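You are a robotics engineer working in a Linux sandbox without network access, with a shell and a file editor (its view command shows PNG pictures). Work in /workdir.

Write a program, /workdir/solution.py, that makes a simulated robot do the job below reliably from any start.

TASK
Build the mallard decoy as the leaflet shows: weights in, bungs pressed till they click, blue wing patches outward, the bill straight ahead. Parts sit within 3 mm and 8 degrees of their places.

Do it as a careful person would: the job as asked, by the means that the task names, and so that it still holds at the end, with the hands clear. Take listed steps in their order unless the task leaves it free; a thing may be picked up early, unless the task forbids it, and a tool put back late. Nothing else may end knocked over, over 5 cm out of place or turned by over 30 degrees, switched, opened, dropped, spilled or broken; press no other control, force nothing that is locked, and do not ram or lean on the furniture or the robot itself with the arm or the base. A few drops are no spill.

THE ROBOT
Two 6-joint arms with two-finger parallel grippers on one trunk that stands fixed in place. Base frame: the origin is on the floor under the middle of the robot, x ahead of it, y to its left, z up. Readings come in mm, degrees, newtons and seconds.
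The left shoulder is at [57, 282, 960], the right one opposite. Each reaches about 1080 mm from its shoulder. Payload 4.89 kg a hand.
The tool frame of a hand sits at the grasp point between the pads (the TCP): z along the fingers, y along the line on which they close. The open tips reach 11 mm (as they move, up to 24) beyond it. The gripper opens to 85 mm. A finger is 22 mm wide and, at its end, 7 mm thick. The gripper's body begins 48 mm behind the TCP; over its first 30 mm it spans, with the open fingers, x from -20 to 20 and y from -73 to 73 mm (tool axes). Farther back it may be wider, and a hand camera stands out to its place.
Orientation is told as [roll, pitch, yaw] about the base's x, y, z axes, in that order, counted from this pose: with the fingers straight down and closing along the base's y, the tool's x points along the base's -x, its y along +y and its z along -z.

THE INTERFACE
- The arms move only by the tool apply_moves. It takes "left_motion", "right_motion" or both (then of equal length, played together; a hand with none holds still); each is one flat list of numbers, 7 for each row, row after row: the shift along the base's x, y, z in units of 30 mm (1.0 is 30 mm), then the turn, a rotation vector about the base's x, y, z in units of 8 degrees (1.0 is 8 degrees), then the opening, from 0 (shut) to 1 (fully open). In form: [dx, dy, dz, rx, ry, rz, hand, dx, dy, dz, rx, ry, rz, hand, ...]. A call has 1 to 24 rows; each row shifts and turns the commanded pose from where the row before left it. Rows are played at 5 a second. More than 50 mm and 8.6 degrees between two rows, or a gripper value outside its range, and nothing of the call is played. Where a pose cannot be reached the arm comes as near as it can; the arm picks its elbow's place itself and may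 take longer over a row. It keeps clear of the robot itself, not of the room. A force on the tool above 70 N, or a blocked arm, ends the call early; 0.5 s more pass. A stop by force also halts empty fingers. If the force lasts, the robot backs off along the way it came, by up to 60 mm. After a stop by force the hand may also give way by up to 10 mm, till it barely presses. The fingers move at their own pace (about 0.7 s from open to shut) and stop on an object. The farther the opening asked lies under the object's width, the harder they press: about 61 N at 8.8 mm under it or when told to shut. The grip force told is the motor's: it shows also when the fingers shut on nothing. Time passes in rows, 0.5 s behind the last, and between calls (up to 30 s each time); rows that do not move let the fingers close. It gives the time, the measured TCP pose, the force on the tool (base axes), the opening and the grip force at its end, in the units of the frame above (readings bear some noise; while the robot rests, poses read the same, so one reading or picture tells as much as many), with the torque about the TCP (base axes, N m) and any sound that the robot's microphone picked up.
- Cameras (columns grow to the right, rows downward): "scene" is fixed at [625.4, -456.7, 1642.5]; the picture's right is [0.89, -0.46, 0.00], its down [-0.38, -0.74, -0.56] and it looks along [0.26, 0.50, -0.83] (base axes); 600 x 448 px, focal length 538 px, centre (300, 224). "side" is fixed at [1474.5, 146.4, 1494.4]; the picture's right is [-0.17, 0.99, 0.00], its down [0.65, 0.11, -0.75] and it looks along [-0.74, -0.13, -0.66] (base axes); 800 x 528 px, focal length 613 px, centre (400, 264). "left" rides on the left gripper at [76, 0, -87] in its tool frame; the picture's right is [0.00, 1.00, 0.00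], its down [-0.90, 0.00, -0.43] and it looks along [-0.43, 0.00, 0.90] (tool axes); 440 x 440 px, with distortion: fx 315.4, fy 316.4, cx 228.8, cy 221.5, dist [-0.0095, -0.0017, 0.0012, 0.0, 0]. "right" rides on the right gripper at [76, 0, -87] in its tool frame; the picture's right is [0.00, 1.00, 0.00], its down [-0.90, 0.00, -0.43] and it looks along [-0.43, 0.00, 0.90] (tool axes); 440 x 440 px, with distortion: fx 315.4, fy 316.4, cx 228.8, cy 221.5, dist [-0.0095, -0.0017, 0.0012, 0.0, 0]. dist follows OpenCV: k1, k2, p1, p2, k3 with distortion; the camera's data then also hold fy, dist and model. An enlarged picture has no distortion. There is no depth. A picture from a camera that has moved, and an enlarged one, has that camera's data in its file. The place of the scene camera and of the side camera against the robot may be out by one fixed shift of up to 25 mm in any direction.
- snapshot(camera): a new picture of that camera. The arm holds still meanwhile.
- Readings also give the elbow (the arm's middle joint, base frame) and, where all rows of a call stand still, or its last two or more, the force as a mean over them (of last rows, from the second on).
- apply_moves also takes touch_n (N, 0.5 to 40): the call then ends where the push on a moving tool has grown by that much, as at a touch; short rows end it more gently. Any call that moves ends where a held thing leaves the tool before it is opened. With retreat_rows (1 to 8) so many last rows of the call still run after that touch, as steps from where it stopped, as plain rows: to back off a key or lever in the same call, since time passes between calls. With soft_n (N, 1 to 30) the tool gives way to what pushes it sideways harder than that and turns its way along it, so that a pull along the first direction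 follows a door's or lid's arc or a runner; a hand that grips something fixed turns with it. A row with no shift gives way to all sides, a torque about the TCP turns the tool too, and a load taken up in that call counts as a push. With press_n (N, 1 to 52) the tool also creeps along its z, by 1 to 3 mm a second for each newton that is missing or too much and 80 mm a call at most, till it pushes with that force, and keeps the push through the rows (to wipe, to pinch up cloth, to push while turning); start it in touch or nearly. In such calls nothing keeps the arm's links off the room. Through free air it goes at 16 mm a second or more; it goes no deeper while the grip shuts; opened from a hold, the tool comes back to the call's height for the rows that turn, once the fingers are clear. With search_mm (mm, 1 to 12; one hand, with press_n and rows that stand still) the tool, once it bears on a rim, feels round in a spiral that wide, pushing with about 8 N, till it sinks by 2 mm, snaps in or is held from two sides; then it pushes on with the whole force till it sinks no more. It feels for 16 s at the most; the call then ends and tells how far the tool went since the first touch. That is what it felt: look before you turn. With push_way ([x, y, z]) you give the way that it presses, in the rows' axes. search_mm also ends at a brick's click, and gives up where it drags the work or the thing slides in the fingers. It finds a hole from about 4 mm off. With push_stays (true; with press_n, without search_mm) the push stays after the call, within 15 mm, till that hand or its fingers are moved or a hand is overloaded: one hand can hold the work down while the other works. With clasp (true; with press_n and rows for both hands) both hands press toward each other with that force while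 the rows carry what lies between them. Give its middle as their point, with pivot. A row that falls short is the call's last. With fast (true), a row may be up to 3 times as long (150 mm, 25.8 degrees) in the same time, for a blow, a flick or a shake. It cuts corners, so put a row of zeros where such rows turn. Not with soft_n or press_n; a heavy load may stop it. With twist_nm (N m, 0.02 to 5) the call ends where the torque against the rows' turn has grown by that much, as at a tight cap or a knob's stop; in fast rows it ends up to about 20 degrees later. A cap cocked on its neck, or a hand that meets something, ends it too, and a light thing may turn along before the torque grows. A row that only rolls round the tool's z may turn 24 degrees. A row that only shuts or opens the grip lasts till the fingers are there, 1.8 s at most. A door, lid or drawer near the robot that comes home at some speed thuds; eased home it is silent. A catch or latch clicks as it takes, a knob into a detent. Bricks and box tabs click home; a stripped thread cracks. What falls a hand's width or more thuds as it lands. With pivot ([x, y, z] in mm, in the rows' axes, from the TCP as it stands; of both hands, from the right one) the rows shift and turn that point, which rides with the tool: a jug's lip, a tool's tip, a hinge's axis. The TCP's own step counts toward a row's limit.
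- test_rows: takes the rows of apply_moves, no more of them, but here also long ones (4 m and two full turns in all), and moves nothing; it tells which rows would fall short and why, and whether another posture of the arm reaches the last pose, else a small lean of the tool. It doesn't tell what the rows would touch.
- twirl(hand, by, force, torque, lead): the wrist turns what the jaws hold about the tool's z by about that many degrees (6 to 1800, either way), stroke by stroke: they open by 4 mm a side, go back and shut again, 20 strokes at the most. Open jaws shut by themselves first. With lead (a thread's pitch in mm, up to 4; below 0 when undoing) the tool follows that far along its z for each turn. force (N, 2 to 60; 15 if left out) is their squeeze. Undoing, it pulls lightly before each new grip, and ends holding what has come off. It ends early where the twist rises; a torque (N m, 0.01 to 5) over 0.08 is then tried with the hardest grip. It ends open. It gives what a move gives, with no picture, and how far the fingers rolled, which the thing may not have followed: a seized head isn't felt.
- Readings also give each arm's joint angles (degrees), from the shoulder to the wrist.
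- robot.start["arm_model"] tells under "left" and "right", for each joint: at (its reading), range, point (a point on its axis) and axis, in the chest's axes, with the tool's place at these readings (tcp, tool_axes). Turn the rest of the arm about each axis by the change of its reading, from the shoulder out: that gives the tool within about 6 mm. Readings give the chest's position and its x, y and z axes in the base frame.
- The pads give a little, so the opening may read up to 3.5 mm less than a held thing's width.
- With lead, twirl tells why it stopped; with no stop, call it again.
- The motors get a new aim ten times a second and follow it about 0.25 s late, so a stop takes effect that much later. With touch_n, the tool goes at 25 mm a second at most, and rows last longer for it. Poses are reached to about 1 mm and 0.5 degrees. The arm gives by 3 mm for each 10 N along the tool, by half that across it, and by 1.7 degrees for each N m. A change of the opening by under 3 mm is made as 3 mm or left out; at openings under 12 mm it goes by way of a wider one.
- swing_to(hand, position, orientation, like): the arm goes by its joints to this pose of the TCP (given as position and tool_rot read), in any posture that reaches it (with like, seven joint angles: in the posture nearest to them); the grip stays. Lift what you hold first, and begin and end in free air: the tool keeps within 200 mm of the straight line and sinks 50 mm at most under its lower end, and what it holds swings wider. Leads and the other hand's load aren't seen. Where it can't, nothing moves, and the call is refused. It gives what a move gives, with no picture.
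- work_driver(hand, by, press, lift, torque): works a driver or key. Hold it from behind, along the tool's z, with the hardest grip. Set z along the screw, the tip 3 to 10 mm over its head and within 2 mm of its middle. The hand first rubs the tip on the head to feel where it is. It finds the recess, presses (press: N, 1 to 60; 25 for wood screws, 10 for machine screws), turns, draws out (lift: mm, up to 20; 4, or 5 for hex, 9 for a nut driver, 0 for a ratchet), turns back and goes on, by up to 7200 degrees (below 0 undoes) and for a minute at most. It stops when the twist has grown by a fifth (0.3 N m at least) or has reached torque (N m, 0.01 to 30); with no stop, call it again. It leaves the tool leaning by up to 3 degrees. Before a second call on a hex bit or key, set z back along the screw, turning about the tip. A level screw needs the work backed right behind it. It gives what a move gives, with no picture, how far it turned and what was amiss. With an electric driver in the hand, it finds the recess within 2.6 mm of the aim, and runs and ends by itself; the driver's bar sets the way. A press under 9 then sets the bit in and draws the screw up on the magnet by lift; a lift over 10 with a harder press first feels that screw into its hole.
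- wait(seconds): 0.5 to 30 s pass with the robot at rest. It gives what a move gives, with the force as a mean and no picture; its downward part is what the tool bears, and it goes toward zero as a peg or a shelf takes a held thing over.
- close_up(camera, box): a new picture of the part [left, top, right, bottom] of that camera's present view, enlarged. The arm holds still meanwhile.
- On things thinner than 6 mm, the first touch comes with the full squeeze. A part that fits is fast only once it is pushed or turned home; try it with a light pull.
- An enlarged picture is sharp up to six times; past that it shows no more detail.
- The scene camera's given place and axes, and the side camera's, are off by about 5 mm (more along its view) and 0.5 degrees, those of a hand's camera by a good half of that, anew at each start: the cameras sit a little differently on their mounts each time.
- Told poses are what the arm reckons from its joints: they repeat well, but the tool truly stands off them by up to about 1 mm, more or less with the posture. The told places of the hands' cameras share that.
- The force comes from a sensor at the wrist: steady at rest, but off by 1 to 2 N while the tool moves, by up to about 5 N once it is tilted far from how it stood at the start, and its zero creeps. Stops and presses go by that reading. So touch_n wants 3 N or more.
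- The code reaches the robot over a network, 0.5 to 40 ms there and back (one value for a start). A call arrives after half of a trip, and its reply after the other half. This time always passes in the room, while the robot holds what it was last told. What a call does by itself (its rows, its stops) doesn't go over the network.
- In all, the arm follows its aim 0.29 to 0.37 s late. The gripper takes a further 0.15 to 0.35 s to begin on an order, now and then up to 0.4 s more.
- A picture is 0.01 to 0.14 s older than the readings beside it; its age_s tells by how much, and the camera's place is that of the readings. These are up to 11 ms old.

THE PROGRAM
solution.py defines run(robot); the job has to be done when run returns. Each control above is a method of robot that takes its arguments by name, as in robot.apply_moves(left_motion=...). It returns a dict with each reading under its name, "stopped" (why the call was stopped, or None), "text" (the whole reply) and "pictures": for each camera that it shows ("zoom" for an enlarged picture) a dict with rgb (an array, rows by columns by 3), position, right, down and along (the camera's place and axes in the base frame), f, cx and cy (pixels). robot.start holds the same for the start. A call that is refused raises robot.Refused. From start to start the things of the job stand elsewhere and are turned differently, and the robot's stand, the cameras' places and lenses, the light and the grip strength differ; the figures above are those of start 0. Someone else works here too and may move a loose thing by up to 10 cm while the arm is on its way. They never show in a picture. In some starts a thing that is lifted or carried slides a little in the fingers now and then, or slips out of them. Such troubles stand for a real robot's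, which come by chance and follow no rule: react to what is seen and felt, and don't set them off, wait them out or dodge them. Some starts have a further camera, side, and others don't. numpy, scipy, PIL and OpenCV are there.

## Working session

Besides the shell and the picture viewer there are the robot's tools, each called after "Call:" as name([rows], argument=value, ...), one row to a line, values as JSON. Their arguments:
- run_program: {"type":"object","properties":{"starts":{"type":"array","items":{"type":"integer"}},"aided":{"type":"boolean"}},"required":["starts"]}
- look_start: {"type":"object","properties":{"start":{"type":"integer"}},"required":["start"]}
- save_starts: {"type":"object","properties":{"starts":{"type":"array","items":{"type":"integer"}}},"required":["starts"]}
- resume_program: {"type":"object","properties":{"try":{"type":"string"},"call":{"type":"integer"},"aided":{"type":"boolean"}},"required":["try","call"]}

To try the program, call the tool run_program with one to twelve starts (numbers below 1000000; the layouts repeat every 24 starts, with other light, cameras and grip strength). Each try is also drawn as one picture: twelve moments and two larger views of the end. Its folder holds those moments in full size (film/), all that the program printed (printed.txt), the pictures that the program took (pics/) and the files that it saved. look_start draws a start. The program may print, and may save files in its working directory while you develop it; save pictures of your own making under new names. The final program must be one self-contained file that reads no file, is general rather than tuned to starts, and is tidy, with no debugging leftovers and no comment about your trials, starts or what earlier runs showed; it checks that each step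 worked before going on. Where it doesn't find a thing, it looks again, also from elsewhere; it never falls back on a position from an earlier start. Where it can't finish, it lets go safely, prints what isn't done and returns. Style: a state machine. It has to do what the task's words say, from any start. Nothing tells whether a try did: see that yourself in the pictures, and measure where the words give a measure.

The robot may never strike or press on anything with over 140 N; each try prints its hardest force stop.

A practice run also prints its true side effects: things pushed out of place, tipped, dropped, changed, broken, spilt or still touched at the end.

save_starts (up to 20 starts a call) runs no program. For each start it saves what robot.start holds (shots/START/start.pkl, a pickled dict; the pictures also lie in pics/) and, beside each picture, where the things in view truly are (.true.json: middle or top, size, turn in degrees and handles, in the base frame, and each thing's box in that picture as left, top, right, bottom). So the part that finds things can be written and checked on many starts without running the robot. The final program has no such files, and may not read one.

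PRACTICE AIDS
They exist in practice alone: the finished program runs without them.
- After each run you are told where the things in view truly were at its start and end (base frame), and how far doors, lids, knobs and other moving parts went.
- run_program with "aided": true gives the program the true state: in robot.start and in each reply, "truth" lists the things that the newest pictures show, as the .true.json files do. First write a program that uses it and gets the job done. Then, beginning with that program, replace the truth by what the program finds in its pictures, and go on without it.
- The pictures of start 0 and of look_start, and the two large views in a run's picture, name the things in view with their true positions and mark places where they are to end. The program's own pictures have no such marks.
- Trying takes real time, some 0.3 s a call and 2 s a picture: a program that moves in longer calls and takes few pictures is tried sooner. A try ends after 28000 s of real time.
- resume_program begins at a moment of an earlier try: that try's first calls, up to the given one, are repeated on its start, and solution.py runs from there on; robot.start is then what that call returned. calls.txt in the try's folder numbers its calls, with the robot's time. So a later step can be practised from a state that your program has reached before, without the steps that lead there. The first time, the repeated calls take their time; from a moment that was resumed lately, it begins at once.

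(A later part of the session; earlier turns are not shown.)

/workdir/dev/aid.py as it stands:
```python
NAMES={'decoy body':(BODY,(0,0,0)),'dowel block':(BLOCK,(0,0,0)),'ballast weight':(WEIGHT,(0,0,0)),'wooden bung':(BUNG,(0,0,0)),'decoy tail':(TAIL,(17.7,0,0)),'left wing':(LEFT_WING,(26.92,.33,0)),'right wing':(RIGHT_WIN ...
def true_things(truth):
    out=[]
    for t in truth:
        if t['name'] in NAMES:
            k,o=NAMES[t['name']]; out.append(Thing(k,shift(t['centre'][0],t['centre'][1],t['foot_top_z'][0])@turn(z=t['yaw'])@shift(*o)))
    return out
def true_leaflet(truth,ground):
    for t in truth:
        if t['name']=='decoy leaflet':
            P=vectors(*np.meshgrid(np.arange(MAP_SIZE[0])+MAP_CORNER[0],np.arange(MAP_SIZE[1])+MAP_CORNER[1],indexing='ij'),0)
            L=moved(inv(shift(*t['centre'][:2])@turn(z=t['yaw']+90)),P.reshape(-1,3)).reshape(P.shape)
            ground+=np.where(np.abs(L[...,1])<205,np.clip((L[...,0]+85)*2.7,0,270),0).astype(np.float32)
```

```bash
cd /workdir && wc -l src/* solution.py && cat dev/build.sh && cat dev/hooks.py && cat src/07_machine.py
```

```text
    88 src/01_geometry.py
   317 src/02_shapes.py
    92 src/02b_job.py
   144 src/03_vision.py
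    92 src/03b_world.py
   317 src/04_finder.py
   193 src/05_arm.py
   419 src/06_planner.py
   472 src/07_machine.py
  2220 solution.py
  4354 total
#!/bin/bash
cd /workdir
if [ "$1" = final ]; then cat src/0*.py | grep -v '# dev$' > solution.py; else cat src/0*.py dev/aid.py dev/hooks.py $2 > solution.py; fi
python3 -c "compile(open('solution.py').read(),'s','exec')" && wc -l solution.py


# dev hooks
import pickle, time, traceback
np.set_printoptions(precision=2, suppress=True, linewidth=200)
RECORDS, LAST = [], {'truth': [], 'calls': 0, 'time': 0, 'all': {}}
class Spy:
    def __init__(s, robot): s.r = robot; s.start = robot.start; s.Refused = robot.Refused
    def __getattr__(s, name):
        def call(**k):
            r = getattr(s.r, name)(**k); LAST['calls'] += 1; LAST['time'] = r.get('time_s', LAST['time'])
            if r.get('pictures'): LAST['truth'] = r.get('truth') or []; LAST['picture'] = list(r['pictures'].values())[0]
            if r.get('stopped') and 'as much as was asked' not in r['stopped']: print('      !! stopped:', r['stopped'])
            for line in r['text'].split('\n'):
                if any(w in line.lower() for w in ('sound', 'click', 'thud', 'heard')): print('      ~~', line[:300])
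            return r
        return call
def note(text, builder=None, view=None, fit=None):
    if builder: STATES.__setitem__(LAST['calls'], (text.split()[1], freeze(builder)))
    if builder: text += f"   [call {LAST['calls']} t {LAST['time']} cpu {time.process_time():.0f}]"
    if view is not None:
        p = LAST['picture']
        RECORDS.append(dict(text=text, call=LAST['calls'], png=cv2.imencode('.png', p['rgb'])[1], f=p['f'], cx=p['cx'], cy=p['cy'], camera=view.camera, tool=view.in_the_way[0][1],
            opening=[a.opening for a in LAST['builder'].arms if np.allclose(a.pose, view.in_the_way[0][1], atol=30)][0], truth=LAST['truth'],
            fit=fit and (fit[0].name, fit[1], [([k.name for k in ALL if k.shape is s][0], w) for s, w in (fit[2] if len(fit) > 2 else [])])))
        text = f"#{len(RECORDS) - 1} " + text
    print(text if builder else '    ' + text, flush=True)
ALL = (BODY, LEAFLET, BLOCK, WEIGHT, BUNG, TAIL, LEFT_WING, RIGHT_WING, DOWEL, RING, HEAD)
def compare(b, *parts):
    seen = []
    for r in RECORDS[-8:][::-1]:
        for t in r['truth']:
            if not any(t['name'] == o['name'] and norm(np.subtract(t['centre'], o['centre'])) < 5 for o in seen): seen.append(t)
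    out = []
    for p in parts or b.world.things():
        c = [t for t in seen if t['name'] in NAMES and NAMES[t['name']][0] is p.kind]
        if c:
            t = min(c, key=lambda t: norm(p.middle() - t['centre'])); out.append(f"{p.kind.name} d{norm(p.middle() - t['centre']):.0f} t{t['tilt']}/{tilt(p.pose):.0f}")
    if out: print('    TRUTH', ' | '.join(out))
import io, zlib, base64
STATES = {}
def _known(spy):
    d = {('k', k.name): k for k in ALL}; d.update({('s', i): s for i, s in enumerate(STEPS)}); d[('r', 0)] = spy
    d.update({('c', c.__name__): c for c in (Arm, World, Thing, Plan, Hold, Errand, Builder, State)})
    return d
def freeze(b):
    ids = {id(v): k for k, v in _known(b.robot).items()}; f = io.BytesIO()
    class P(pickle.Pickler):
        def persistent_id(s, o): return ids.get(id(o))
        def reducer_override(s, o):
            if type(o) in (State, Errand): return getattr, (type(o), o.name)
            if type(o) is dict or isinstance(o, type): return NotImplemented
            return NotImplemented
    for a in b.arms: a.reply = {k: v for k, v in a.reply.items() if k != 'pictures'}; a.lens = dict(a.lens, rgb=np.zeros((440, 440, 3), np.uint8))
    P(f).dump(b); return zlib.compress(f.getvalue(), 1)
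def thaw(blob, spy):
    d = _known(spy)
    class U(pickle.Unpickler):
        def persistent_load(s, k): return d[tuple(k)]
    return U(io.BytesIO(zlib.decompress(blob))).load()
RESUME = None
def experiment(b): return None
def run(robot):
    spy = Spy(robot)
    try:
        if RESUME:
            b = thaw(base64.b64decode(RESUME[2]), spy); LAST['builder'] = b; LAST['calls'] = RESUME[0]; b.visits.clear()
            state = experiment(b) or State[RESUME[1]]
            b.run(state)
        else:
            b = LAST['builder'] = Builder(spy); b.run()
    except Exception: print(traceback.format_exc())
    finally: pickle.dump(RECORDS, open('records.pkl', 'wb')); pickle.dump(STATES, open('states.pkl', 'wb'))


# ---------------------------------------------------------------------------------- the state machine

class State(Enum):
    CALIBRATE = auto()    # find how the hand cameras sit
    SURVEY = auto()       # look over the whole table
    PEER = auto()         # look for weights that have fallen into the bores
    PLAN = auto()         # choose what to do next
    EXAMINE = auto()      # find how a part lies, from close by
    FETCH = auto()        # go over the part and measure it
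    GRASP = auto()
    CARRY = auto()        # measure the part in the fingers and take it on its way
    HAND_OVER = auto()
    SET_DOWN = auto()
    ALIGN = auto()        # measure the body and bring the part over its seat
    SEEK_BODY = auto()    # the body is not where it was
    SEAT = auto()
    CHECK = auto()        # measure the part that was let go
    PRESS = auto()        # push a tight part home with the finger tips
    RECOVER = auto()      # after a mishap
    INSPECT = auto()      # look the finished decoy over
    FINISH = auto()
    GIVE_UP = auto()
    END = auto()


MOST_VISITS = {State.SURVEY: 8, State.PLAN: 60, State.CARRY: 30}    # within one step; to other states 15
LIGHT_PUSH, PINCHED_PUSH, FIRM_PUSH = [12], [24, 32, 32], [12, 24, 32, 40, 46, 52, 52]
STATIONS = [[(760, 460, -15, 10), (830, 330, -10, 10), (830, 220, -75, -20), (860, 20, -60, -15)],
            [(770, 440, 0, 0), (860, 400, -8, 0), (860, 230, -18, 0), (860, 60, -30, 0)]]    # x, y, spin, lean


class Builder:
    """Each state is the method of its name, and returns the next state."""

    def __init__(self, robot):
        self.robot, self.world = robot, World()
        self.arms = [Arm(robot, "left"), Arm(robot, "right")]
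        self.arm = self.arms[0]    # the arm at work
        self.step = STEPS[0]       # the step in hand, its part and the plan for it
        self.part = self.job = None
        self.pressed = set()       # the steps whose part has clicked or has had the full push
        self.visits = Counter()

    def run(self, state=State.CALIBRATE):
        while state is not State.END:
            self.visits[len(self.world.seated), state] += 1
            if self.tries(state) > MOST_VISITS.get(state, 15):
                state = State.GIVE_UP
            note(f"== {state.name} {self.step.kind.name}", self)  # dev
            try:
                state = getattr(self, state.name.lower())()
            except Mishap:
                state = State.RECOVER
            except self.robot.Refused:
                note(traceback.format_exc())  # dev
                state = State.GIVE_UP

    def tries(self, state):
        return self.visits[len(self.world.seated), state]

    # ------------------------------------------------------------------ moves

    def go(self, arm, goal, opening=None):
        arm.move(*route(self.world, arm, goal), opening=opening, rest=2, pace=28 if arm.load else 40)
        distance, angle = apart(arm.pose, goal)
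        if arm.stopped or distance > 5 or angle > 4:
            note(f"astray {distance:.1f} {angle:.1f} {arm.stopped} {arm.reply['text'][:600]}")  # dev
            self.arm = next((each for each in self.arms if each.load), arm)
            raise Mishap

    def travel(self, arm, goal, opening=None):
        """Takes the other arm out of the way, and this one to the goal."""
        for other in self.arms:
            if other is not arm and apart(other.pose, other.parking)[0] > 20:
                self.go(other, other.parking)
        self.arm = arm
        self.go(arm, goal, None if arm.load else opening)

    def close_on(self, hold, part, *path):
        """Leads the open fingers round the part and shuts them; tells whether they hold it."""
        arm = hold.arm
        arm.move(*path, pace=10, touch_n=6, rest=2)
        note(f"at grasp: off {untwist(inv(path[-1]) @ arm.pose)} force {arm.force} {arm.stopped}")  # dev
        if apart(arm.pose, path[-1])[0] < 2.5:
            held = inv(arm.pose) @ part.pose
            arm.move(opening=0)
            note(f"shut: {arm.opening} of {hold.width:.1f} force {arm.force} {untwist(inv(path[-1]) @ arm.pose)}")  # dev
            if abs(arm.opening - hold.width) < 3.5:
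                arm.load = Thing(part.kind, held)
                return True
            arm.move(opening=hold.width + PICK_SWEEP)
        return False

    def let_go(self):
        """Opens the fingers and takes them clear of the part."""
        arm = self.arm
        self.part, arm.load = arm.carried(), None
        self.world.loose.append(self.part)
        arm.move(opening=arm.opening + RELEASE_SWEEP, rest=2)
        arm.move(*way_out(arm.pose), pace=15, rest=2)

    def weigh_load(self):
        arm, part = self.arm, self.arm.carried()
        return Planner(self.world, self.arms, self.step, part, part.pose, Hold(arm, inv(arm.load.pose), arm.opening))

    def set_aside(self):
        """Plans to be rid of the part in the fingers, however it may be held."""
        self.job = self.weigh_load().aside()
        return State.SET_DOWN if self.job.errand else State.GIVE_UP

    def over_seat(self, height):
        """The tool pose that holds the load over its seat, its underside at this height."""
        spin = heading(self.world.on_body(self.arm.carried().pose)) if self.arm.load.kind.is_round else 0
        return self.world.body.pose @ self.step.seat(height) @ turn(z=spin) @ inv(self.arm.load.pose)

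    def load_height(self):
        return self.world.on_body(self.arm.carried().pose)[2, 3]

    # ------------------------------------------------------------------ looks

    def look_around(self, thing, distance, count):
        """Takes a camera to one side of the thing after the other; yields the arm at each."""
        arms = [self.arm] if self.arm.load else self.arms
        options = [(*vantages(self.world, arm, thing, distance, count), arm) for arm in arms]
        cost, tools, arm = min(options, key=lambda option: option[0])
        note(f"look around {[round(o[0], 1) for o in options]}")  # dev
        for tool in tools if np.isfinite(cost) else []:
            self.travel(arm, tool, FULLY_OPEN)
            yield arm

    def look_at_seat(self, reach):
        around_seat = moved(self.world.body.pose @ self.step.seat(DECK), circle(reach, 0))
        return self.arm.look(np.r_[around_seat, self.arm.carried().points()] if self.arm.load else around_seat)

    def measure_load(self, view):
        """Fits the held part, also where it has slid in the fingers; tells whether it could."""
        arm, part, best = self.arm, self.arm.carried(), Fit(None, -1)
        pivot = arm.pose @ shift(z=finger_tip(arm.opening) - 6)
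        for doubt in ((0.5, 0.4, 0.5, 1, 1, 1.5), (3, 0.5, 3, 3, 10, 4), (6, 1, 6, 4, 25, 6)):
            if best.support < 0.85:
                fit = fit_outline([(view, part.kind.shape)], part.pose, doubt, pivot, self.world.blockers())
                best = fit if fit.support > best.support + 0.1 else best
                note(f"load {doubt[0]}: {fit.support:.2f} n {fit.count} {untwist(inv(pivot) @ fit.pose @ inv(part.pose) @ pivot)}")  # dev
        note("load", view=view, fit=(part.kind, best.pose, self.world.blockers()))  # dev
        if best.support > 0.42:
            arm.load.pose = inv(arm.pose) @ best.pose
        return best.support > 0.42

    def measure_body(self, view, doubt):
        """Fits the body; tells whether it is there.  A second look at little of it changes nothing."""
        world, (shape, others) = self.world, self.world.landmarks()
        if self.arm.load:
            others.append((self.arm.load.kind.shape, self.arm.carried().pose))
        guess = shift(*world.body.pose[:3, 3]) @ turn(z=heading(world.body.pose))
        pivot = guess @ self.step.seat(DECK)
        fit = fit_outline([(view, shape)], guess, np.array([1, 1, 0.4, 0, 0, 0.5]) * doubt, pivot, others)
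        note(f"body {doubt}: {fit.support:.2f} n {fit.count} {untwist(inv(pivot) @ fit.pose @ inv(guess) @ pivot)} z {fit.pose[2, 3]:.1f}", view=view, fit=(BODY, fit.pose, others))  # dev
        if fit.count < 45:
            return doubt < 2
        if fit.support > 0.5:
            world.body.pose = fit.pose
            world.level(fit.pose[2, 3])
        return fit.support > 0.5

    def measure_seated(self, view, step, heights, *without):
        """The best fit for a part that should be on its seat at one of these heights."""
        doubt = (0.7, 0.7, 1.5, 1, 1, 0) if step.kind.is_round else (1, 1, 1.5, 1, 1, 3)
        best, others = Fit(None), self.world.blockers(*without)
        for height in heights:
            fit = fit_outline([(view, step.kind.shape)], self.world.body.pose @ step.seat(height), doubt, None, others)
            best = fit if fit.count > 10 and fit.support > best.support + 0.06 else best
        if best.count:  # dev
            note(f"seated: {best.support:.2f} n {best.count} {untwist(inv(self.world.body.pose @ step.seat()) @ best.pose)}", view=view, fit=(step.kind, best.pose, others))  # dev
        return best

    # ------------------------------------------------------------------ states

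    def calibrate(self):
        for arm in self.arms:
            if not arm.calibrate():
                arm.move(shift(x=120, z=max(1130 - arm.pose[2, 3], 0)) @ arm.pose)
                arm.calibrate()
        return State.SURVEY

    def survey(self):
        world, views, again = self.world, [], self.world.body is not None
        if self.tries(State.SURVEY) % 3 == 0:
            world.loose = []
        for stations in STATIONS[::1 if self.tries(State.SURVEY) % 2 else -1]:
            may_lie = again or bool(views)
            for arm, (x, y, spin, lean) in product(sorted(self.arms, key=lambda arm: arm is not self.arm), stations):
                camera = shift(x, arm.side * y, BENCH_HEIGHT + 450) @ turn(y=-lean, z=arm.side * spin) @ SQUARE_ON
                self.travel(arm, camera @ inv(arm.mount), FULLY_OPEN)
                views.append(arm.look())
                note("survey", view=views[-1])  # dev
            if take_stock(world, views, may_lie):
                break
        compare(self)  # dev
        if not (world.body and world.body.is_sure):
            return State.SURVEY
        return State.PEER if again and self.step.kind is WEIGHT else State.PLAN

    def peer(self):
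        world = self.world
        for step in world.open_steps():
            if step.kind is WEIGHT:
                mouth = Thing(BUNG, world.body.pose @ step.seat(DECK))
                for arm in self.look_around(mouth, 230, 1):
                    self.step, view = step, arm.look(mouth.points(), margin=70)
                    if self.measure_body(view, 3) and shows_weight(world, view, step):
                        world.seated[step] = step.seat()
        return State.PLAN

    def plan(self):
        world, steps = self.world, self.world.open_steps()
        if not steps:
            return State.INSPECT
        self.step = steps[0]
        parts = [part for part in world.loose if part.kind is self.step.kind]
        if not world.body.is_sure:
            return State.SURVEY
        for self.part in parts:
            if not self.part.is_sure:
                return State.EXAMINE
        for step, self.part in product([step for step in steps if step.kind is self.step.kind], parts):
            where = world.on_body(self.part.pose)
            home = step in self.pressed or not step.tight or not step.clicks and where[2, 3] < step.home + 1
            if step.is_met(where) and home:
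                world.loose.remove(self.part)
                world.seated[step] = where
                return State.PLAN
            if step.tight and step.is_begun(where):
                self.step = step
                return State.PRESS
        options = [(plan_pick(world, self.arms, self.step, part), part) for part in parts]
        options = [(plan, part) for plan, part in options if plan.errand]
        if not options:
            return State.SURVEY
        self.job, self.part = min(options, key=lambda option: option[0].cost - 300 * (option[1].middle()[2] > world.table + DECK))
        self.part.pose = self.job.start
        note(f"plan {self.job.hold.arm.name} {self.job.errand} cost {self.job.cost:.1f} part {untwist(self.part.pose)} grip {untwist(self.job.hold.grip @ inv(FINGERS_DOWN))}")  # dev
        return State.FETCH

    def examine(self):
        world, part, wide_views, close_views = self.world, self.part, [], []
        for arm in self.look_around(part, 230, 3):
            wide_views.append(arm.look())
            note("examine wide", view=wide_views[-1])  # dev
            close_views.append(arm.look(part.points(), margin=22))
            note("examine close", view=close_views[-1])  # dev
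        fit = identify(world, part, wide_views, close_views) if wide_views else Fit(None)
        if fit.support < 0.5:
            note(f"examined: {fit.support:.2f}")  # dev
            world.loose.remove(part)
            enough = sum(each.kind is part.kind for each in world.loose) >= sum(step.kind is part.kind for step in world.open_steps())
            return State.PLAN if enough else State.SURVEY
        part.pose, part.is_sure = tidied(part.kind, fit.pose), True
        note(f"examined: {fit.support:.2f} n {fit.count} at {part.middle()} tilt {tilt(part.pose):.0f}")  # dev
        compare(self, part)  # dev
        return State.PLAN

    def fetch(self):
        hold, part = self.job.hold, self.part
        self.travel(hold.arm, way_out(part.pose @ hold.grip)[1], hold.width + PICK_SWEEP)
        view, others = hold.arm.look(part.points(), margin=14), self.world.blockers(part)
        spin = 0 if part.kind.is_round and tilt(part.pose) < 10 else 5
        fit = fit_outline([(view, part.kind.shape)], part.pose, (5, 5, 1.5, 0.2, 0.2, spin), shift(*part.middle()), others)
        note(f"fetch: {fit.support:.2f} n {fit.count} {untwist(inv(part.pose) @ fit.pose)}", view=view, fit=(part.kind, fit.pose, others))  # dev
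        if fit.support < 0.5:
            self.world.missed.append(part.pose @ hold.grip)
            part.is_sure = False
            return State.PLAN
        distance, angle = apart(part.pose, fit.pose)
        part.pose = fit.pose
        return State.PLAN if distance > 5 or angle > 5 else State.GRASP

    def grasp(self):
        arm, part, tool = self.arm, self.part, self.part.pose @ self.job.hold.grip
        if self.close_on(self.job.hold, part, *way_out(tool)[::-1], tool):
            self.world.loose.remove(part)
            arm.move(shift(z=APPROACH) @ arm.pose, pace=15, rest=2)
            return State.CARRY
        arm.move(*way_out(arm.pose), pace=15)
        self.world.missed.append(tool)
        part.is_sure = False
        return State.PLAN

    def carry(self):
        arm, step = self.arm, self.step
        if not any(self.measure_load(arm.look(arm.carried().points(), margin)) for margin in (8, 30)):
            return self.set_aside()
        self.job = self.weigh_load().best()
        note(f"carry {self.job.errand} cost {self.job.cost:.1f}")  # dev
        if self.job.errand is not Errand.SEAT:
            return {Errand.SET_DOWN: State.SET_DOWN, Errand.HAND_OVER: State.HAND_OVER}.get(self.job.errand, State.GIVE_UP)
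        over = shift(z=step.meets - step.let_go + 35) @ self.job.goal @ self.job.hold.grip
        self.travel(arm, seat_vantage(self.world, arm, self.world.body.pose @ step.seat(DECK), over))
        return State.ALIGN

    def hand_over(self):
        giver, hold, taker = self.arm, self.job.taker, self.job.taker.arm
        meeting, planned = self.job.goal @ self.job.hold.grip, giver.load.pose
        self.travel(giver, meeting @ shift(z=-STAND_OFF))
        self.go(taker, self.job.goal @ hold.grip @ shift(z=-STAND_OFF), hold.width + PICK_SWEEP)
        giver.move(meeting, pace=15, rest=2)
        measured = self.measure_load(giver.look(giver.carried().points()))
        distance, angle = apart(planned, giver.load.pose)
        if not measured or distance > 2 or angle > 4:
            giver.move(giver.pose @ shift(z=-STAND_OFF), pace=15)
            return State.CARRY
        part, views = giver.carried(), []
        for way in (STAND_OFF - 10, 35):
            taker.move(part.pose @ hold.grip @ shift(z=-way), pace=15, rest=2)
            views.append(taker.look(part.points()))
            note("taker", view=views[-1])  # dev
        fit = polished(views, part.kind.shape, part, (1.5, 1.5, 1.5, 1, 1, 1), [(hand_shape(round(giver.opening)), giver.pose)])
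        note(f"taker sees {fit.support:.2f} n {fit.count} {untwist(inv(part.pose) @ fit.pose)}", view=views[-1], fit=(part.kind, fit.pose, []))  # dev
        part.pose = fit.pose if fit.support > 0.45 else part.pose
        tool = part.pose @ hold.grip
        if self.close_on(hold, part, tool @ shift(z=-30), tool):
            self.arm, giver.load = taker, None
            giver.move(opening=giver.opening + RELEASE_SWEEP, rest=2)
        for arm in sorted(self.arms, key=lambda arm: arm is self.arm):
            arm.move(arm.pose @ shift(z=-STAND_OFF), pace=15, rest=2)
        return State.CARRY

    def set_down(self):
        arm, goal, planned = self.arm, self.job.goal, self.arm.load.pose
        self.travel(arm, shift(z=35) @ goal @ inv(planned))
        measured = self.measure_load(arm.look(arm.carried().points()))
        distance, angle = apart(planned, arm.load.pose)
        if measured and (distance > 3 or angle > 5):
            return State.CARRY
        if measured:
            arm.move(shift(z=12) @ goal @ inv(arm.load.pose), pace=15, rest=2)
        arm.lower(arm.carried().points()[:, 2].min() - self.world.table + (4 if measured else 15), force=4)
        note(f"set down: {arm.stopped} {untwist(arm.carried().pose)}")  # dev
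        self.let_go()
        where = self.part.pose
        self.part.is_sure = measured and tilt(where) < 4 and abs(where[2, 3] - self.world.table) < 4
        if self.part.is_sure:
            self.part.pose = shift(*where[:2, 3], self.world.table) @ turn(z=heading(where))
        return State.PLAN

    def align(self):
        arm, height, planned = self.arm, self.step.meets + 7, self.arm.load.pose
        for doubt in (4, 1, 1, 1):
            view = arm.look() if doubt > 1 else self.look_at_seat(45)
            measured = self.measure_load(view)
            distance, angle = apart(planned, arm.load.pose)
            if not measured or distance > 3 or angle > 5:
                break
            if not self.measure_body(view, doubt):
                return State.SEEK_BODY
            distance, angle = apart(arm.pose, self.over_seat(height))
            note(f"align off {distance:.2f} {angle:.2f}")  # dev
            if distance < 1.5 and angle < 2:
                return State.SEAT
            arm.move(self.over_seat(height + 20 * (distance > 35)), self.over_seat(height), pace=15, rest=2)
        arm.move(shift(z=25) @ arm.pose, pace=15, rest=2)
        return State.CARRY

    def seek_body(self):
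        views = []
        for arm in self.look_around(self.world.body, 400, 3):
            views.append(arm.look())
            views[-1].in_the_way.append((arm.load.kind.shape, arm.carried().pose))
            note("seek", view=views[-1])  # dev
        return State.CARRY if views and find_body(self.world, views) else self.set_aside()

    def seat(self):
        arm, step, clicks = self.arm, self.step, self.arm.clicks
        arm.move(self.over_seat(step.meets + 3), rest=2)
        note(f"over: {untwist(inv(self.world.body.pose @ step.seat(DECK)) @ arm.carried().pose)}")  # dev
        arm.lower(self.load_height() - step.let_go + 2.5)
        note(f"seat: {arm.stopped} height {self.load_height() - DECK:.2f} want {step.let_go - DECK:.1f} F {arm.force}")  # dev
        if self.load_height() > step.let_go + 1.2:
            arm.press(LIGHT_PUSH)
        if self.load_height() > step.meets - 0.7:
            arm.feel_for_hole()
        if step.tight:
            entered = self.load_height() < step.meets - 0.7
            if entered:
                arm.press(PINCHED_PUSH, np.inf if step.clicks else self.load_height() - step.home)
        else:
            self.measure_load(self.look_at_seat(45))
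            entered = self.load_height() < step.let_go + 2.5
        note(f"seated at {untwist(inv(self.world.body.pose @ step.seat(DECK)) @ arm.carried().pose)}")  # dev
        if not entered:
            arm.move(shift(z=step.meets + 30 - self.load_height()) @ arm.pose, pace=10)
            return State.CARRY
        self.pressed -= {step}
        if arm.clicks > clicks:
            self.pressed.add(step)
        self.let_go()
        return State.CHECK

    def check(self):
        world, step, part, view = self.world, self.step, self.part, self.look_at_seat(70)
        part.is_sure = False
        if not self.measure_body(view, 1.5):
            return State.SURVEY
        sunk = step.kind is WEIGHT
        fit = self.measure_seated(view, step, [step.let_go] if sunk else np.arange(step.home, step.meets, 4), part)
        if fit.support > (0.75 if sunk else 0.5):
            part.pose, part.is_sure = fit.pose, True
        elif sunk:
            world.loose.remove(part)
            if not shows_weight(world, view, step):
                return State.SURVEY
            world.seated[step] = step.seat()
        return State.PLAN

    def press(self):
        world, step, part = self.world, self.step, self.part
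        hold, height = plan_press(world, self.arms, step, part), world.on_body(part.pose)[2, 3]
        if not hold:
            return State.GIVE_UP
        arm = hold.arm
        self.travel(arm, world.body.pose @ step.seat(height + 35) @ hold.grip, 0)
        if not self.measure_body(self.look_at_seat(70), 3):
            return State.SURVEY
        arm.move(world.body.pose @ step.seat(height + 5) @ hold.grip, pace=15, rest=2)
        arm.lower(height - step.home + 8)
        arm.press(FIRM_PUSH)
        part.pose = world.body.pose @ step.seat(world.on_body(arm.pose @ inv(hold.grip))[2, 3])
        note(f"pressed to {untwist(inv(world.body.pose @ step.seat(DECK)) @ arm.pose @ inv(hold.grip))}")  # dev
        self.pressed.add(step)
        arm.move(shift(z=APPROACH) @ arm.pose, opening=40, pace=15, rest=2)
        return State.CHECK

    def recover(self):
        arm = self.arm
        arm.move(shift(z=APPROACH) @ arm.pose, pace=15, rest=2)
        return State.CARRY if arm.load else State.SURVEY

    def inspect(self):
        world, verdicts = self.world, {step: [] for step in STEPS if not step.kind.is_round}
        for arm in self.look_around(world.body, 380, 2):
            view = arm.look(world.body.points(), margin=40)
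            if not self.measure_body(view, 2):
                return State.SURVEY
            for step, met in verdicts.items():
                fit = self.measure_seated(view, step, [step.home], step)
                met.append(fit.support > 0.45 and step.is_met(world.on_body(fit.pose)))
        amiss = [step for step, met in verdicts.items() if met and not any(met)]
        for step in amiss:
            world.loose.append(Thing(step.kind, world.body.pose @ world.seated.pop(step), is_sure=False))
        return State.PLAN if amiss else State.FINISH

    def finish(self):
        self.travel(self.arm, self.arm.parking)
        print("The decoy is built.")
        return State.END

    def give_up(self):
        with suppress(Mishap, self.robot.Refused):
            if self.arm.load and self.set_aside() is State.SET_DOWN:
                self.set_down()
            if self.arm.load:
                self.arm.lower(self.arm.carried().points()[:, 2].min() - self.world.table + 5, force=4)
                self.let_go()
        with suppress(Mishap, self.robot.Refused):
            self.travel(self.arm, self.arm.parking)
        print("Not done:", ", ".join(step.kind.name for step in self.world.open_steps()) or "the last inspection")
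        return State.END


def run(robot):
    Builder(robot).run()
```

```bash
cd /workdir && cat src/01_geometry.py src/02b_job.py src/03_vision.py src/03b_world.py
```

```text
"""Builds the mallard decoy.

A state machine takes the parts in the leaflet's order.  Things are found by their colours and
measured by fitting their outlines to the pictures of the hand cameras.  Every grasp is chosen so
that the arm reaches both the part and its seat without touching anything else.

Lengths are in mm, angles in degrees, forces in N; poses are 4 x 4 matrices.
"""
from collections import Counter
from contextlib import suppress
from dataclasses import dataclass
from enum import Enum, auto
from functools import lru_cache
from itertools import product

import cv2
import numpy as np
from numpy.linalg import inv, norm
from numpy.polynomial.polynomial import polyval
from scipy.interpolate import CubicSpline
from scipy.spatial import ConvexHull
from scipy.spatial.transform import Rotation


# ---------------------------------------------------------------------------------- poses

def pose(rotation, position=(0, 0, 0)):
    result = np.eye(4)
    result[:3, :3], result[:3, 3] = rotation, position
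    return result


def shift(x=0.0, y=0.0, z=0.0):
    return pose(np.eye(3), (x, y, z))


def turn(x=0.0, y=0.0, z=0.0):
    """Turns about x, then about y, then about z."""
    return pose(Rotation.from_euler("xyz", (x, y, z), degrees=True).as_matrix())


def twist(values):
    """The pose for a shift and a rotation vector."""
    return pose(Rotation.from_rotvec(values[3:], degrees=True).as_matrix(), values[:3])


def untwist(frame):
    return np.r_[frame[:3, 3], Rotation.from_matrix(frame[:3, :3]).as_rotvec(degrees=True)]


def moved(frame, points):
    """Points in a frame, or in each of a stack of frames, as seen from outside."""
    offset = frame[:3, 3] if frame.ndim == 2 else frame[..., None, :3, 3]
    return np.asarray(points, float) @ np.swapaxes(frame[..., :3, :3], -1, -2) + offset


def mean_pose(frames):
    frames = np.array(frames)
    return pose(Rotation.from_matrix(frames[:, :3, :3]).mean().as_matrix(), frames[:, :3, 3].mean(0))


def apart(a, b):
    """The distance and the angle between two poses."""
    step = untwist(inv(a) @ b)
    return norm(step[:3]), norm(step[3:])


def heading(frame):
    return np.degrees(np.arctan2(frame[1, 0], frame[0, 0]))


def tilt(frame):
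    return np.degrees(np.arccos(np.clip(frame[..., 2, 2], -1, 1)))


def spins(count):
    return np.array([turn(z=angle) for angle in np.arange(count) * 360 / count])


def unit(vectors):
    return vectors / (norm(vectors, axis=-1, keepdims=True) + 1e-12)


def vectors(x, y, z):
    return np.stack(np.broadcast_arrays(x, y, z), -1).astype(float)


UP, FINGERS_DOWN = np.array([0.0, 0.0, 1.0]), turn(y=180)


# ---------------------------------------------------------------------------------- the job

@dataclass(eq=False)
class Kind:
    """A kind of thing and, for a part, how it is held."""
    name: str
    shape: Shape
    is_round: bool = False
    width: float = 0.0          # between the pads
    pinch: tuple = (0, 0, 0)    # the point between the pads
    floor: float = 0.0          # the fingers stay above this height
    skew: float = 0.0           # the pads close along y turned by this angle
    shallower: tuple = (0,)     # where room is short, the fingers may stay higher by so much
    is_reversible: bool = False


BODY = Kind("body", body_shape())
LEAFLET = Kind("leaflet", leaflet_shape())
BLOCK = Kind("dowel block", block_shape())
WEIGHT = Kind("weight", weight_shape(), True, 17.6, (0, 0, 25), 17, is_reversible=True)
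BUNG = Kind("bung", bung_shape(), True, 24, (0, 0, 14.5), 10.5)
TAIL = Kind("tail", tail_shape(), False, 50, (-2.5, 0, 7.5), 2)
LEFT_WING = Kind("left wing", wing_shape(1), False, 41.2, (-4, 0, 8.8), 2, 1.3)
RIGHT_WING = Kind("right wing", wing_shape(-1), False, 41.2, (-4, 0, 8.8), 2, -1.3)
DOWEL = Kind("dowel", dowel_shape(), True, 12, (0, 0, 42), 32, is_reversible=True)
RING = Kind("ring", ring_shape(), True, 41, (0, 0, 5.5), 1.8, is_reversible=True)
HEAD = Kind("head", head_shape(), False, 44.4, (8.5, 0, 35), 22, 0, (0, 4, 8))


def end_over_end(kind):
    return shift(*2 * kind.shape.middle) @ turn(y=180)


@dataclass(eq=False)
class Step:
    """A part and its seat on the body; the heights are those of the part's underside."""
    kind: Kind
    place: tuple
    meets: float        # here it meets the rim or the peg
    let_go: float       # here the fingers let go of it
    home: float         # here it ends
    tight: bool = False
    clicks: bool = False

    def seat(self, height=None):
        return shift(*self.place, self.home if height is None else height)

    def is_met(self, where):
        """Tells whether a part with this pose on the body sits as it should."""
        off = inv(self.seat()) @ where
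        middle = self.kind.shape.middle
        angle = tilt(off) if self.kind.is_round else norm(untwist(off)[3:])
        return norm(moved(off, middle) - middle) < 2.4 and angle < 5

    def is_begun(self, where):
        """Tells whether a part with this pose on the body stands straight in the mouth of its bore."""
        return norm(where[:2, 3] - self.place) < 2.5 and where[2, 3] < self.meets - 1 and tilt(where) < 7


STEPS = ([Step(WEIGHT, bore, DECK, DECK - 12, DECK - 41) for bore in BORES]
         + [Step(BUNG, bore, DECK, DECK - 9, DECK - 9, tight=True, clicks=True) for bore in BORES]
         + [Step(TAIL, (TAIL_X, 0), DECK + 10, DECK, DECK),
            Step(LEFT_WING, BORES[0], DECK + 10, DECK, DECK),
            Step(RIGHT_WING, BORES[1], DECK + 10, DECK, DECK),
            Step(DOWEL, (NECK_X, 0), DECK, DECK - 22, DECK - 22, tight=True),
            Step(RING, (NECK_X, 0), DECK + 28, DECK, DECK),
            Step(HEAD, (NECK_X, 0), DECK + 28, DECK + 9, DECK + 9)])


@lru_cache(maxsize=None)
def assembly(steps):
    """The body's shape with the parts of these steps in their seats."""
    solids, lines = list(BODY.shape.solids), list(BODY.shape.lines)
    for step in steps:
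        solids += [moved(step.seat(), solid) for solid in step.kind.shape.solids]
        lines += [moved(step.seat(), line) for line in step.kind.shape.lines]
    return Shape(solids, lines, slack=0.3, spacing=20)


@dataclass(eq=False)
class Thing:
    kind: Kind
    pose: np.ndarray
    is_sure: bool = True    # else it has to be examined before it is taken

    def points(self):
        return moved(self.pose, self.kind.shape.points)

    def middle(self):
        return moved(self.pose, self.kind.shape.middle)


# ---------------------------------------------------------------------------------- measuring

NOMINAL_MOUNT = pose([[0, -0.9027, -0.4303], [1, 0, 0], [0, -0.4303, 0.9027]], (76.5, 0, -87))
DRAWS = np.random.default_rng(0).normal(size=(4000, 6)) * np.linspace(0, 1.3, 4000)[:, None] ** 0.3


class View:
    """An undistorted picture from a hand's camera, and what of the robot is in its way."""

    def __init__(self, picture, camera, in_the_way=()):
        self.image = cv2.GaussianBlur(picture["rgb"].astype(np.float32), (0, 0), 0.5)
        self.focal = picture["f"]
        self.centre = np.array([picture["cx"], picture["cy"]]) - 0.5
        self.camera, self.eye, self.in_the_way = camera, camera[:3, 3], list(in_the_way)

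    def pixels(self, points):
        local = (points - self.eye) @ self.camera[:3, :3]
        return local[..., :2] / np.maximum(local[..., 2:], 1) * self.focal + self.centre

    def frames(self, points, border=3):
        pixels = self.pixels(points)
        return np.all((pixels > border) & (pixels < np.array(self.image.shape[1::-1]) - 1 - border), -1)

    def at_height(self, pixels, height):
        """The points at this height that the pixels show."""
        rays = vectors(*np.moveaxis((pixels - self.centre) / self.focal, -1, 0), 1) @ self.camera[:3, :3].T
        return self.eye + rays * ((height - self.eye[2]) / np.minimum(rays[..., 2], -0.05))[..., None]

    def shows(self, points, others=(), border=3):
        """Which points lie in the picture and are hidden neither by the robot nor by the others."""
        shown = self.frames(points, border)
        for shape, where in self.in_the_way + list(others):
            back = inv(where)
            eye, local = moved(back, self.eye), moved(back, points)
            near = shown & (norm(np.cross(shape.middle - eye, unit(local - eye)), axis=1) < shape.radius + 2)
            if near.any():
                shown[near] = ~shape.hides(eye, local[near], slack=-0.8)
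        return shown

    def read(self, image, points):
        """An image's values at the points, which come as rows by columns."""
        pixels = self.pixels(points).astype(np.float32)
        return cv2.remap(image, pixels[..., 0], pixels[..., 1], cv2.INTER_LINEAR,
                         borderMode=cv2.BORDER_REPLICATE)


class Scan:
    """The edges that a view shows across the outline expected of a shape."""

    def __init__(self, view, shape, where, pivot, reach, others):
        self.pixel = norm(moved(where, shape.middle) - view.eye) / view.focal
        points, directions = shape.edges(moved(inv(where), view.eye), self.pixel)
        points, directions = moved(where, points), directions @ where[:3, :3].T
        shown = view.shows(points, others)
        self.points, rays = points[shown], unit(points[shown] - view.eye)
        across = unit(np.cross(rays, directions[shown]))
        lever = np.radians(np.cross(self.points - pivot[:3, 3], across))
        self.rates = np.c_[across @ pivot[:3, :3], lever @ pivot[:3, :3]]
        self.step = self.pixel / 2
        self.half = int(reach / self.step) + 6
        if not shown.any():
            return
        offsets = np.arange(-self.half - 2, self.half + 3)[:, None] * self.step
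        lines = self.points[:, None] + across[:, None] * offsets
        along = np.cross(across, rays)[:, None] * self.pixel
        colours = sum(view.read(view.image, lines + k * along) for k in (-1.3, 0, 1.3)) / 3
        self.slope = norm(colours[:, 4:] - colours[:, :-4], axis=2)
        peaks = (self.slope >= np.roll(self.slope, 1, 1)) & (self.slope > np.roll(self.slope, -1, 1))
        peaks[:, [0, -1]] = False
        self.strength = np.maximum(self.slope - 0.7 * cv2.blur(self.slope, (13, 1)), 0) * peaks

    def votes(self, steps, blur):
        """How much of the outline would lie on edges after each of the small steps."""
        width = max(blur / self.step, 1)
        spread = cv2.GaussianBlur(np.minimum(self.strength / 10, 1) ** 2, (int(width * 5) | 1, 1), width)
        spread = np.minimum(spread * width * 2.5, 1)
        spread -= 0.5 * spread.mean(1, keepdims=True)
        spread[:, [0, -1]] = 0
        columns = np.clip(np.rint(self.rates @ steps.T / self.step) + self.half, 0, 2 * self.half)
        return np.take_along_axis(spread, columns.astype(int), 1).sum(0)

    def nearest(self, blur):
        """For each point the offset to its likeliest edge, and the trust in that edge."""
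        offsets = np.arange(-self.half, self.half + 1) * self.step
        liking = np.sqrt(self.strength) * np.exp(-0.5 * (offsets / max(blur, self.pixel)) ** 2)
        rows, best = np.arange(len(liking)), np.clip(liking.argmax(1), 1, 2 * self.half - 1)
        before, at, after = (self.slope[rows, best + k] for k in (-1, 0, 1))
        fraction = np.clip(0.5 * (before - after) / np.minimum(before - 2 * at + after, -1e-6), -1, 1)
        return offsets[best] + fraction * self.step, np.minimum(self.strength[rows, best] / 10, 1) ** 2


@dataclass
class Fit:
    """A measured pose, the share of the visible outline that lies on edges, and its length."""
    pose: np.ndarray
    support: float = 0.0
    count: int = 0


def fit_outline(sights, guess, doubt, pivot=None, others=()):
    """Fits a pose to (view, shape) pairs.

    The doubt tells how far the guess may be off along and about the axes of the pivot; those of the
    base, placed in the guess's origin, if there is none.
    """
    pivot = shift(*guess[:3, 3]) if pivot is None else pivot
    doubt = np.asarray(doubt, float) + 1e-3
    span = max(doubt[:3].max(), np.radians(doubt[3:].max()) * min(sights[0][1].radius, 80) * 0.7)
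    change = np.zeros(6)

    def placed():
        return pivot @ twist(change) @ inv(pivot) @ guess

    def scans(reach):
        about = pivot @ shift(*change[:3])
        made = [Scan(view, shape, placed(), about, reach, others) for view, shape in sights]
        return [scan for scan in made if len(scan.points)]

    share = 1.0
    while share * span > 0.5:
        steps, found = DRAWS * doubt * share, scans(3 * share * span)
        if not found:
            return Fit(guess)
        votes = sum(scan.votes(steps, max(share * span / 5, 0.25)) for scan in found)
        votes /= sum(len(scan.points) for scan in found)
        change += steps[np.argmax(votes - 0.006 * np.sum(((change + steps) / doubt) ** 2, 1))]
        share *= 0.45
    for blur in (0.8, 0.5, 0.35):
        found = scans(2.5 * blur)
        if not found:
            return Fit(guess)
        rates = np.concatenate([scan.rates for scan in found])
        offsets, trust = np.concatenate([scan.nearest(blur) for scan in found], 1)
        pixel = np.concatenate([np.full(len(scan.points), scan.pixel) for scan in found])
        noise, step = np.maximum(0.35 * blur, 0.4 * pixel), np.zeros(6)
        for _ in range(6):
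            weights = trust / (1 + ((offsets - rates @ step) / noise) ** 2) ** 2 / (2.5 * noise) ** 2
            step = np.linalg.solve(rates.T @ (rates * weights[:, None]) + np.diag(doubt ** -2),
                                   rates.T @ (weights * offsets) - change / doubt ** 2)
        change += step
    on_edge = (trust > 0.15) & (np.abs(offsets - rates @ step) < np.maximum(0.3, 0.8 * pixel))
    return Fit(placed(), on_edge.mean(), len(on_edge))


# ---------------------------------------------------------------------------------- the table

MAP_CORNER, MAP_SIZE = np.array([450.0, -800.0]), (900, 1600)    # in cells of 1 mm
WORKSPACE = np.array([(612, -615), (1230, 640)])
BENCH_HEIGHT, RAIL_HEIGHT, RAIL_DISTANCE, LINK_RADIUS = 740.0, 290, 645, 50


def cells(points):
    index = np.clip(np.rint(points[..., :2] - MAP_CORNER), 0, np.array(MAP_SIZE) - 1).astype(int)
    return index[..., 0], index[..., 1]


def disc(radius):
    return cv2.getStructuringElement(cv2.MORPH_ELLIPSE, (2 * radius + 1,) * 2)


class Relief:
    """How high things stand over each spot of the table, widened by more and more."""

    def __init__(self, table, things):
        heights = np.full(MAP_SIZE, table, np.float32)
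        heights[:, np.abs(np.arange(MAP_SIZE[1]) + MAP_CORNER[1]) > RAIL_DISTANCE] += RAIL_HEIGHT
        for thing in things:
            points = thing.points()
            np.maximum.at(heights, cells(points), points[:, 2].astype(np.float32))
        self.tight = cv2.morphologyEx(cv2.dilate(heights, disc(2)), cv2.MORPH_CLOSE, disc(2))
        self.roomy = cv2.dilate(heights, disc(7))
        self.broad = cv2.dilate(self.roomy, np.ones((2 * LINK_RADIUS - 19,) * 2, np.uint8))

    def crowding(self, tools, points):
        """A cost for hands that stand close to something; infinite for those that touch it."""
        behind = points[:, 2].max() - points[:, 2]
        costs = [np.zeros(0)]
        for first in range(0, len(tools), 100):
            spread = moved(tools[first:first + 100], points)
            at, heights = cells(spread), spread[..., 2] - 1.2
            room = (heights - self.tight[at] - 0.01 * behind).min(1)
            spare = (heights - self.roomy[at] - 0.07 * behind).min(1)
            costs.append(np.where(room > 0, np.clip(-spare / 3, 0, 3), np.inf))
        return np.concatenate(costs)

    def strikes(self, links):
        return np.any(links[..., 2] - LINK_RADIUS < self.broad[cells(links)], -1)


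class World:
    """What is known of the table."""

    def __init__(self):
        self.table, self.levels = BENCH_HEIGHT, []
        self.body = None
        self.fixtures = []    # what has to stay where it is
        self.loose = []
        self.missed = []      # tool poses at which a grasp has failed
        self.seated = {}      # for each step that is done, its part's pose on the body

    def level(self, height):
        """Takes in one more measure of the table's height."""
        self.levels.append(height)
        rise = np.median(self.levels) - self.table
        self.table += rise
        for thing in self.fixtures + self.loose:
            thing.pose = shift(z=rise) @ thing.pose

    def on_body(self, frame):
        return inv(self.body.pose) @ frame

    def open_steps(self):
        return [step for step in STEPS if step not in self.seated]

    def landmarks(self, *without):
        """The shape of the body with the parts that sit fast in it, and the things that may hide it."""
        fast = tuple(step for step in self.seated if step.tight)
        return assembly(fast), self.blockers(self.body, *fast, *without)

    def things(self, *without):
        """All things but the named ones; a seated part is named by its step."""
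        fitted = [Thing(step.kind, self.body.pose @ where) for step, where in self.seated.items() if step not in without]
        return [thing for thing in [self.body] + self.fixtures + self.loose if thing and thing not in without] + fitted

    def blockers(self, *without):
        return [(thing.kind.shape, thing.pose) for thing in self.things(*without)]

    def relief(self, *without):
        return Relief(self.table, self.things(*without))

    def ceiling(self):
        """Above this height the hand and its load pass over the decoy and the parts."""
        tops = [thing.points()[:, 2].max() for thing in self.things(*self.fixtures)]
        return max([self.table + 75] + tops) + 25
```

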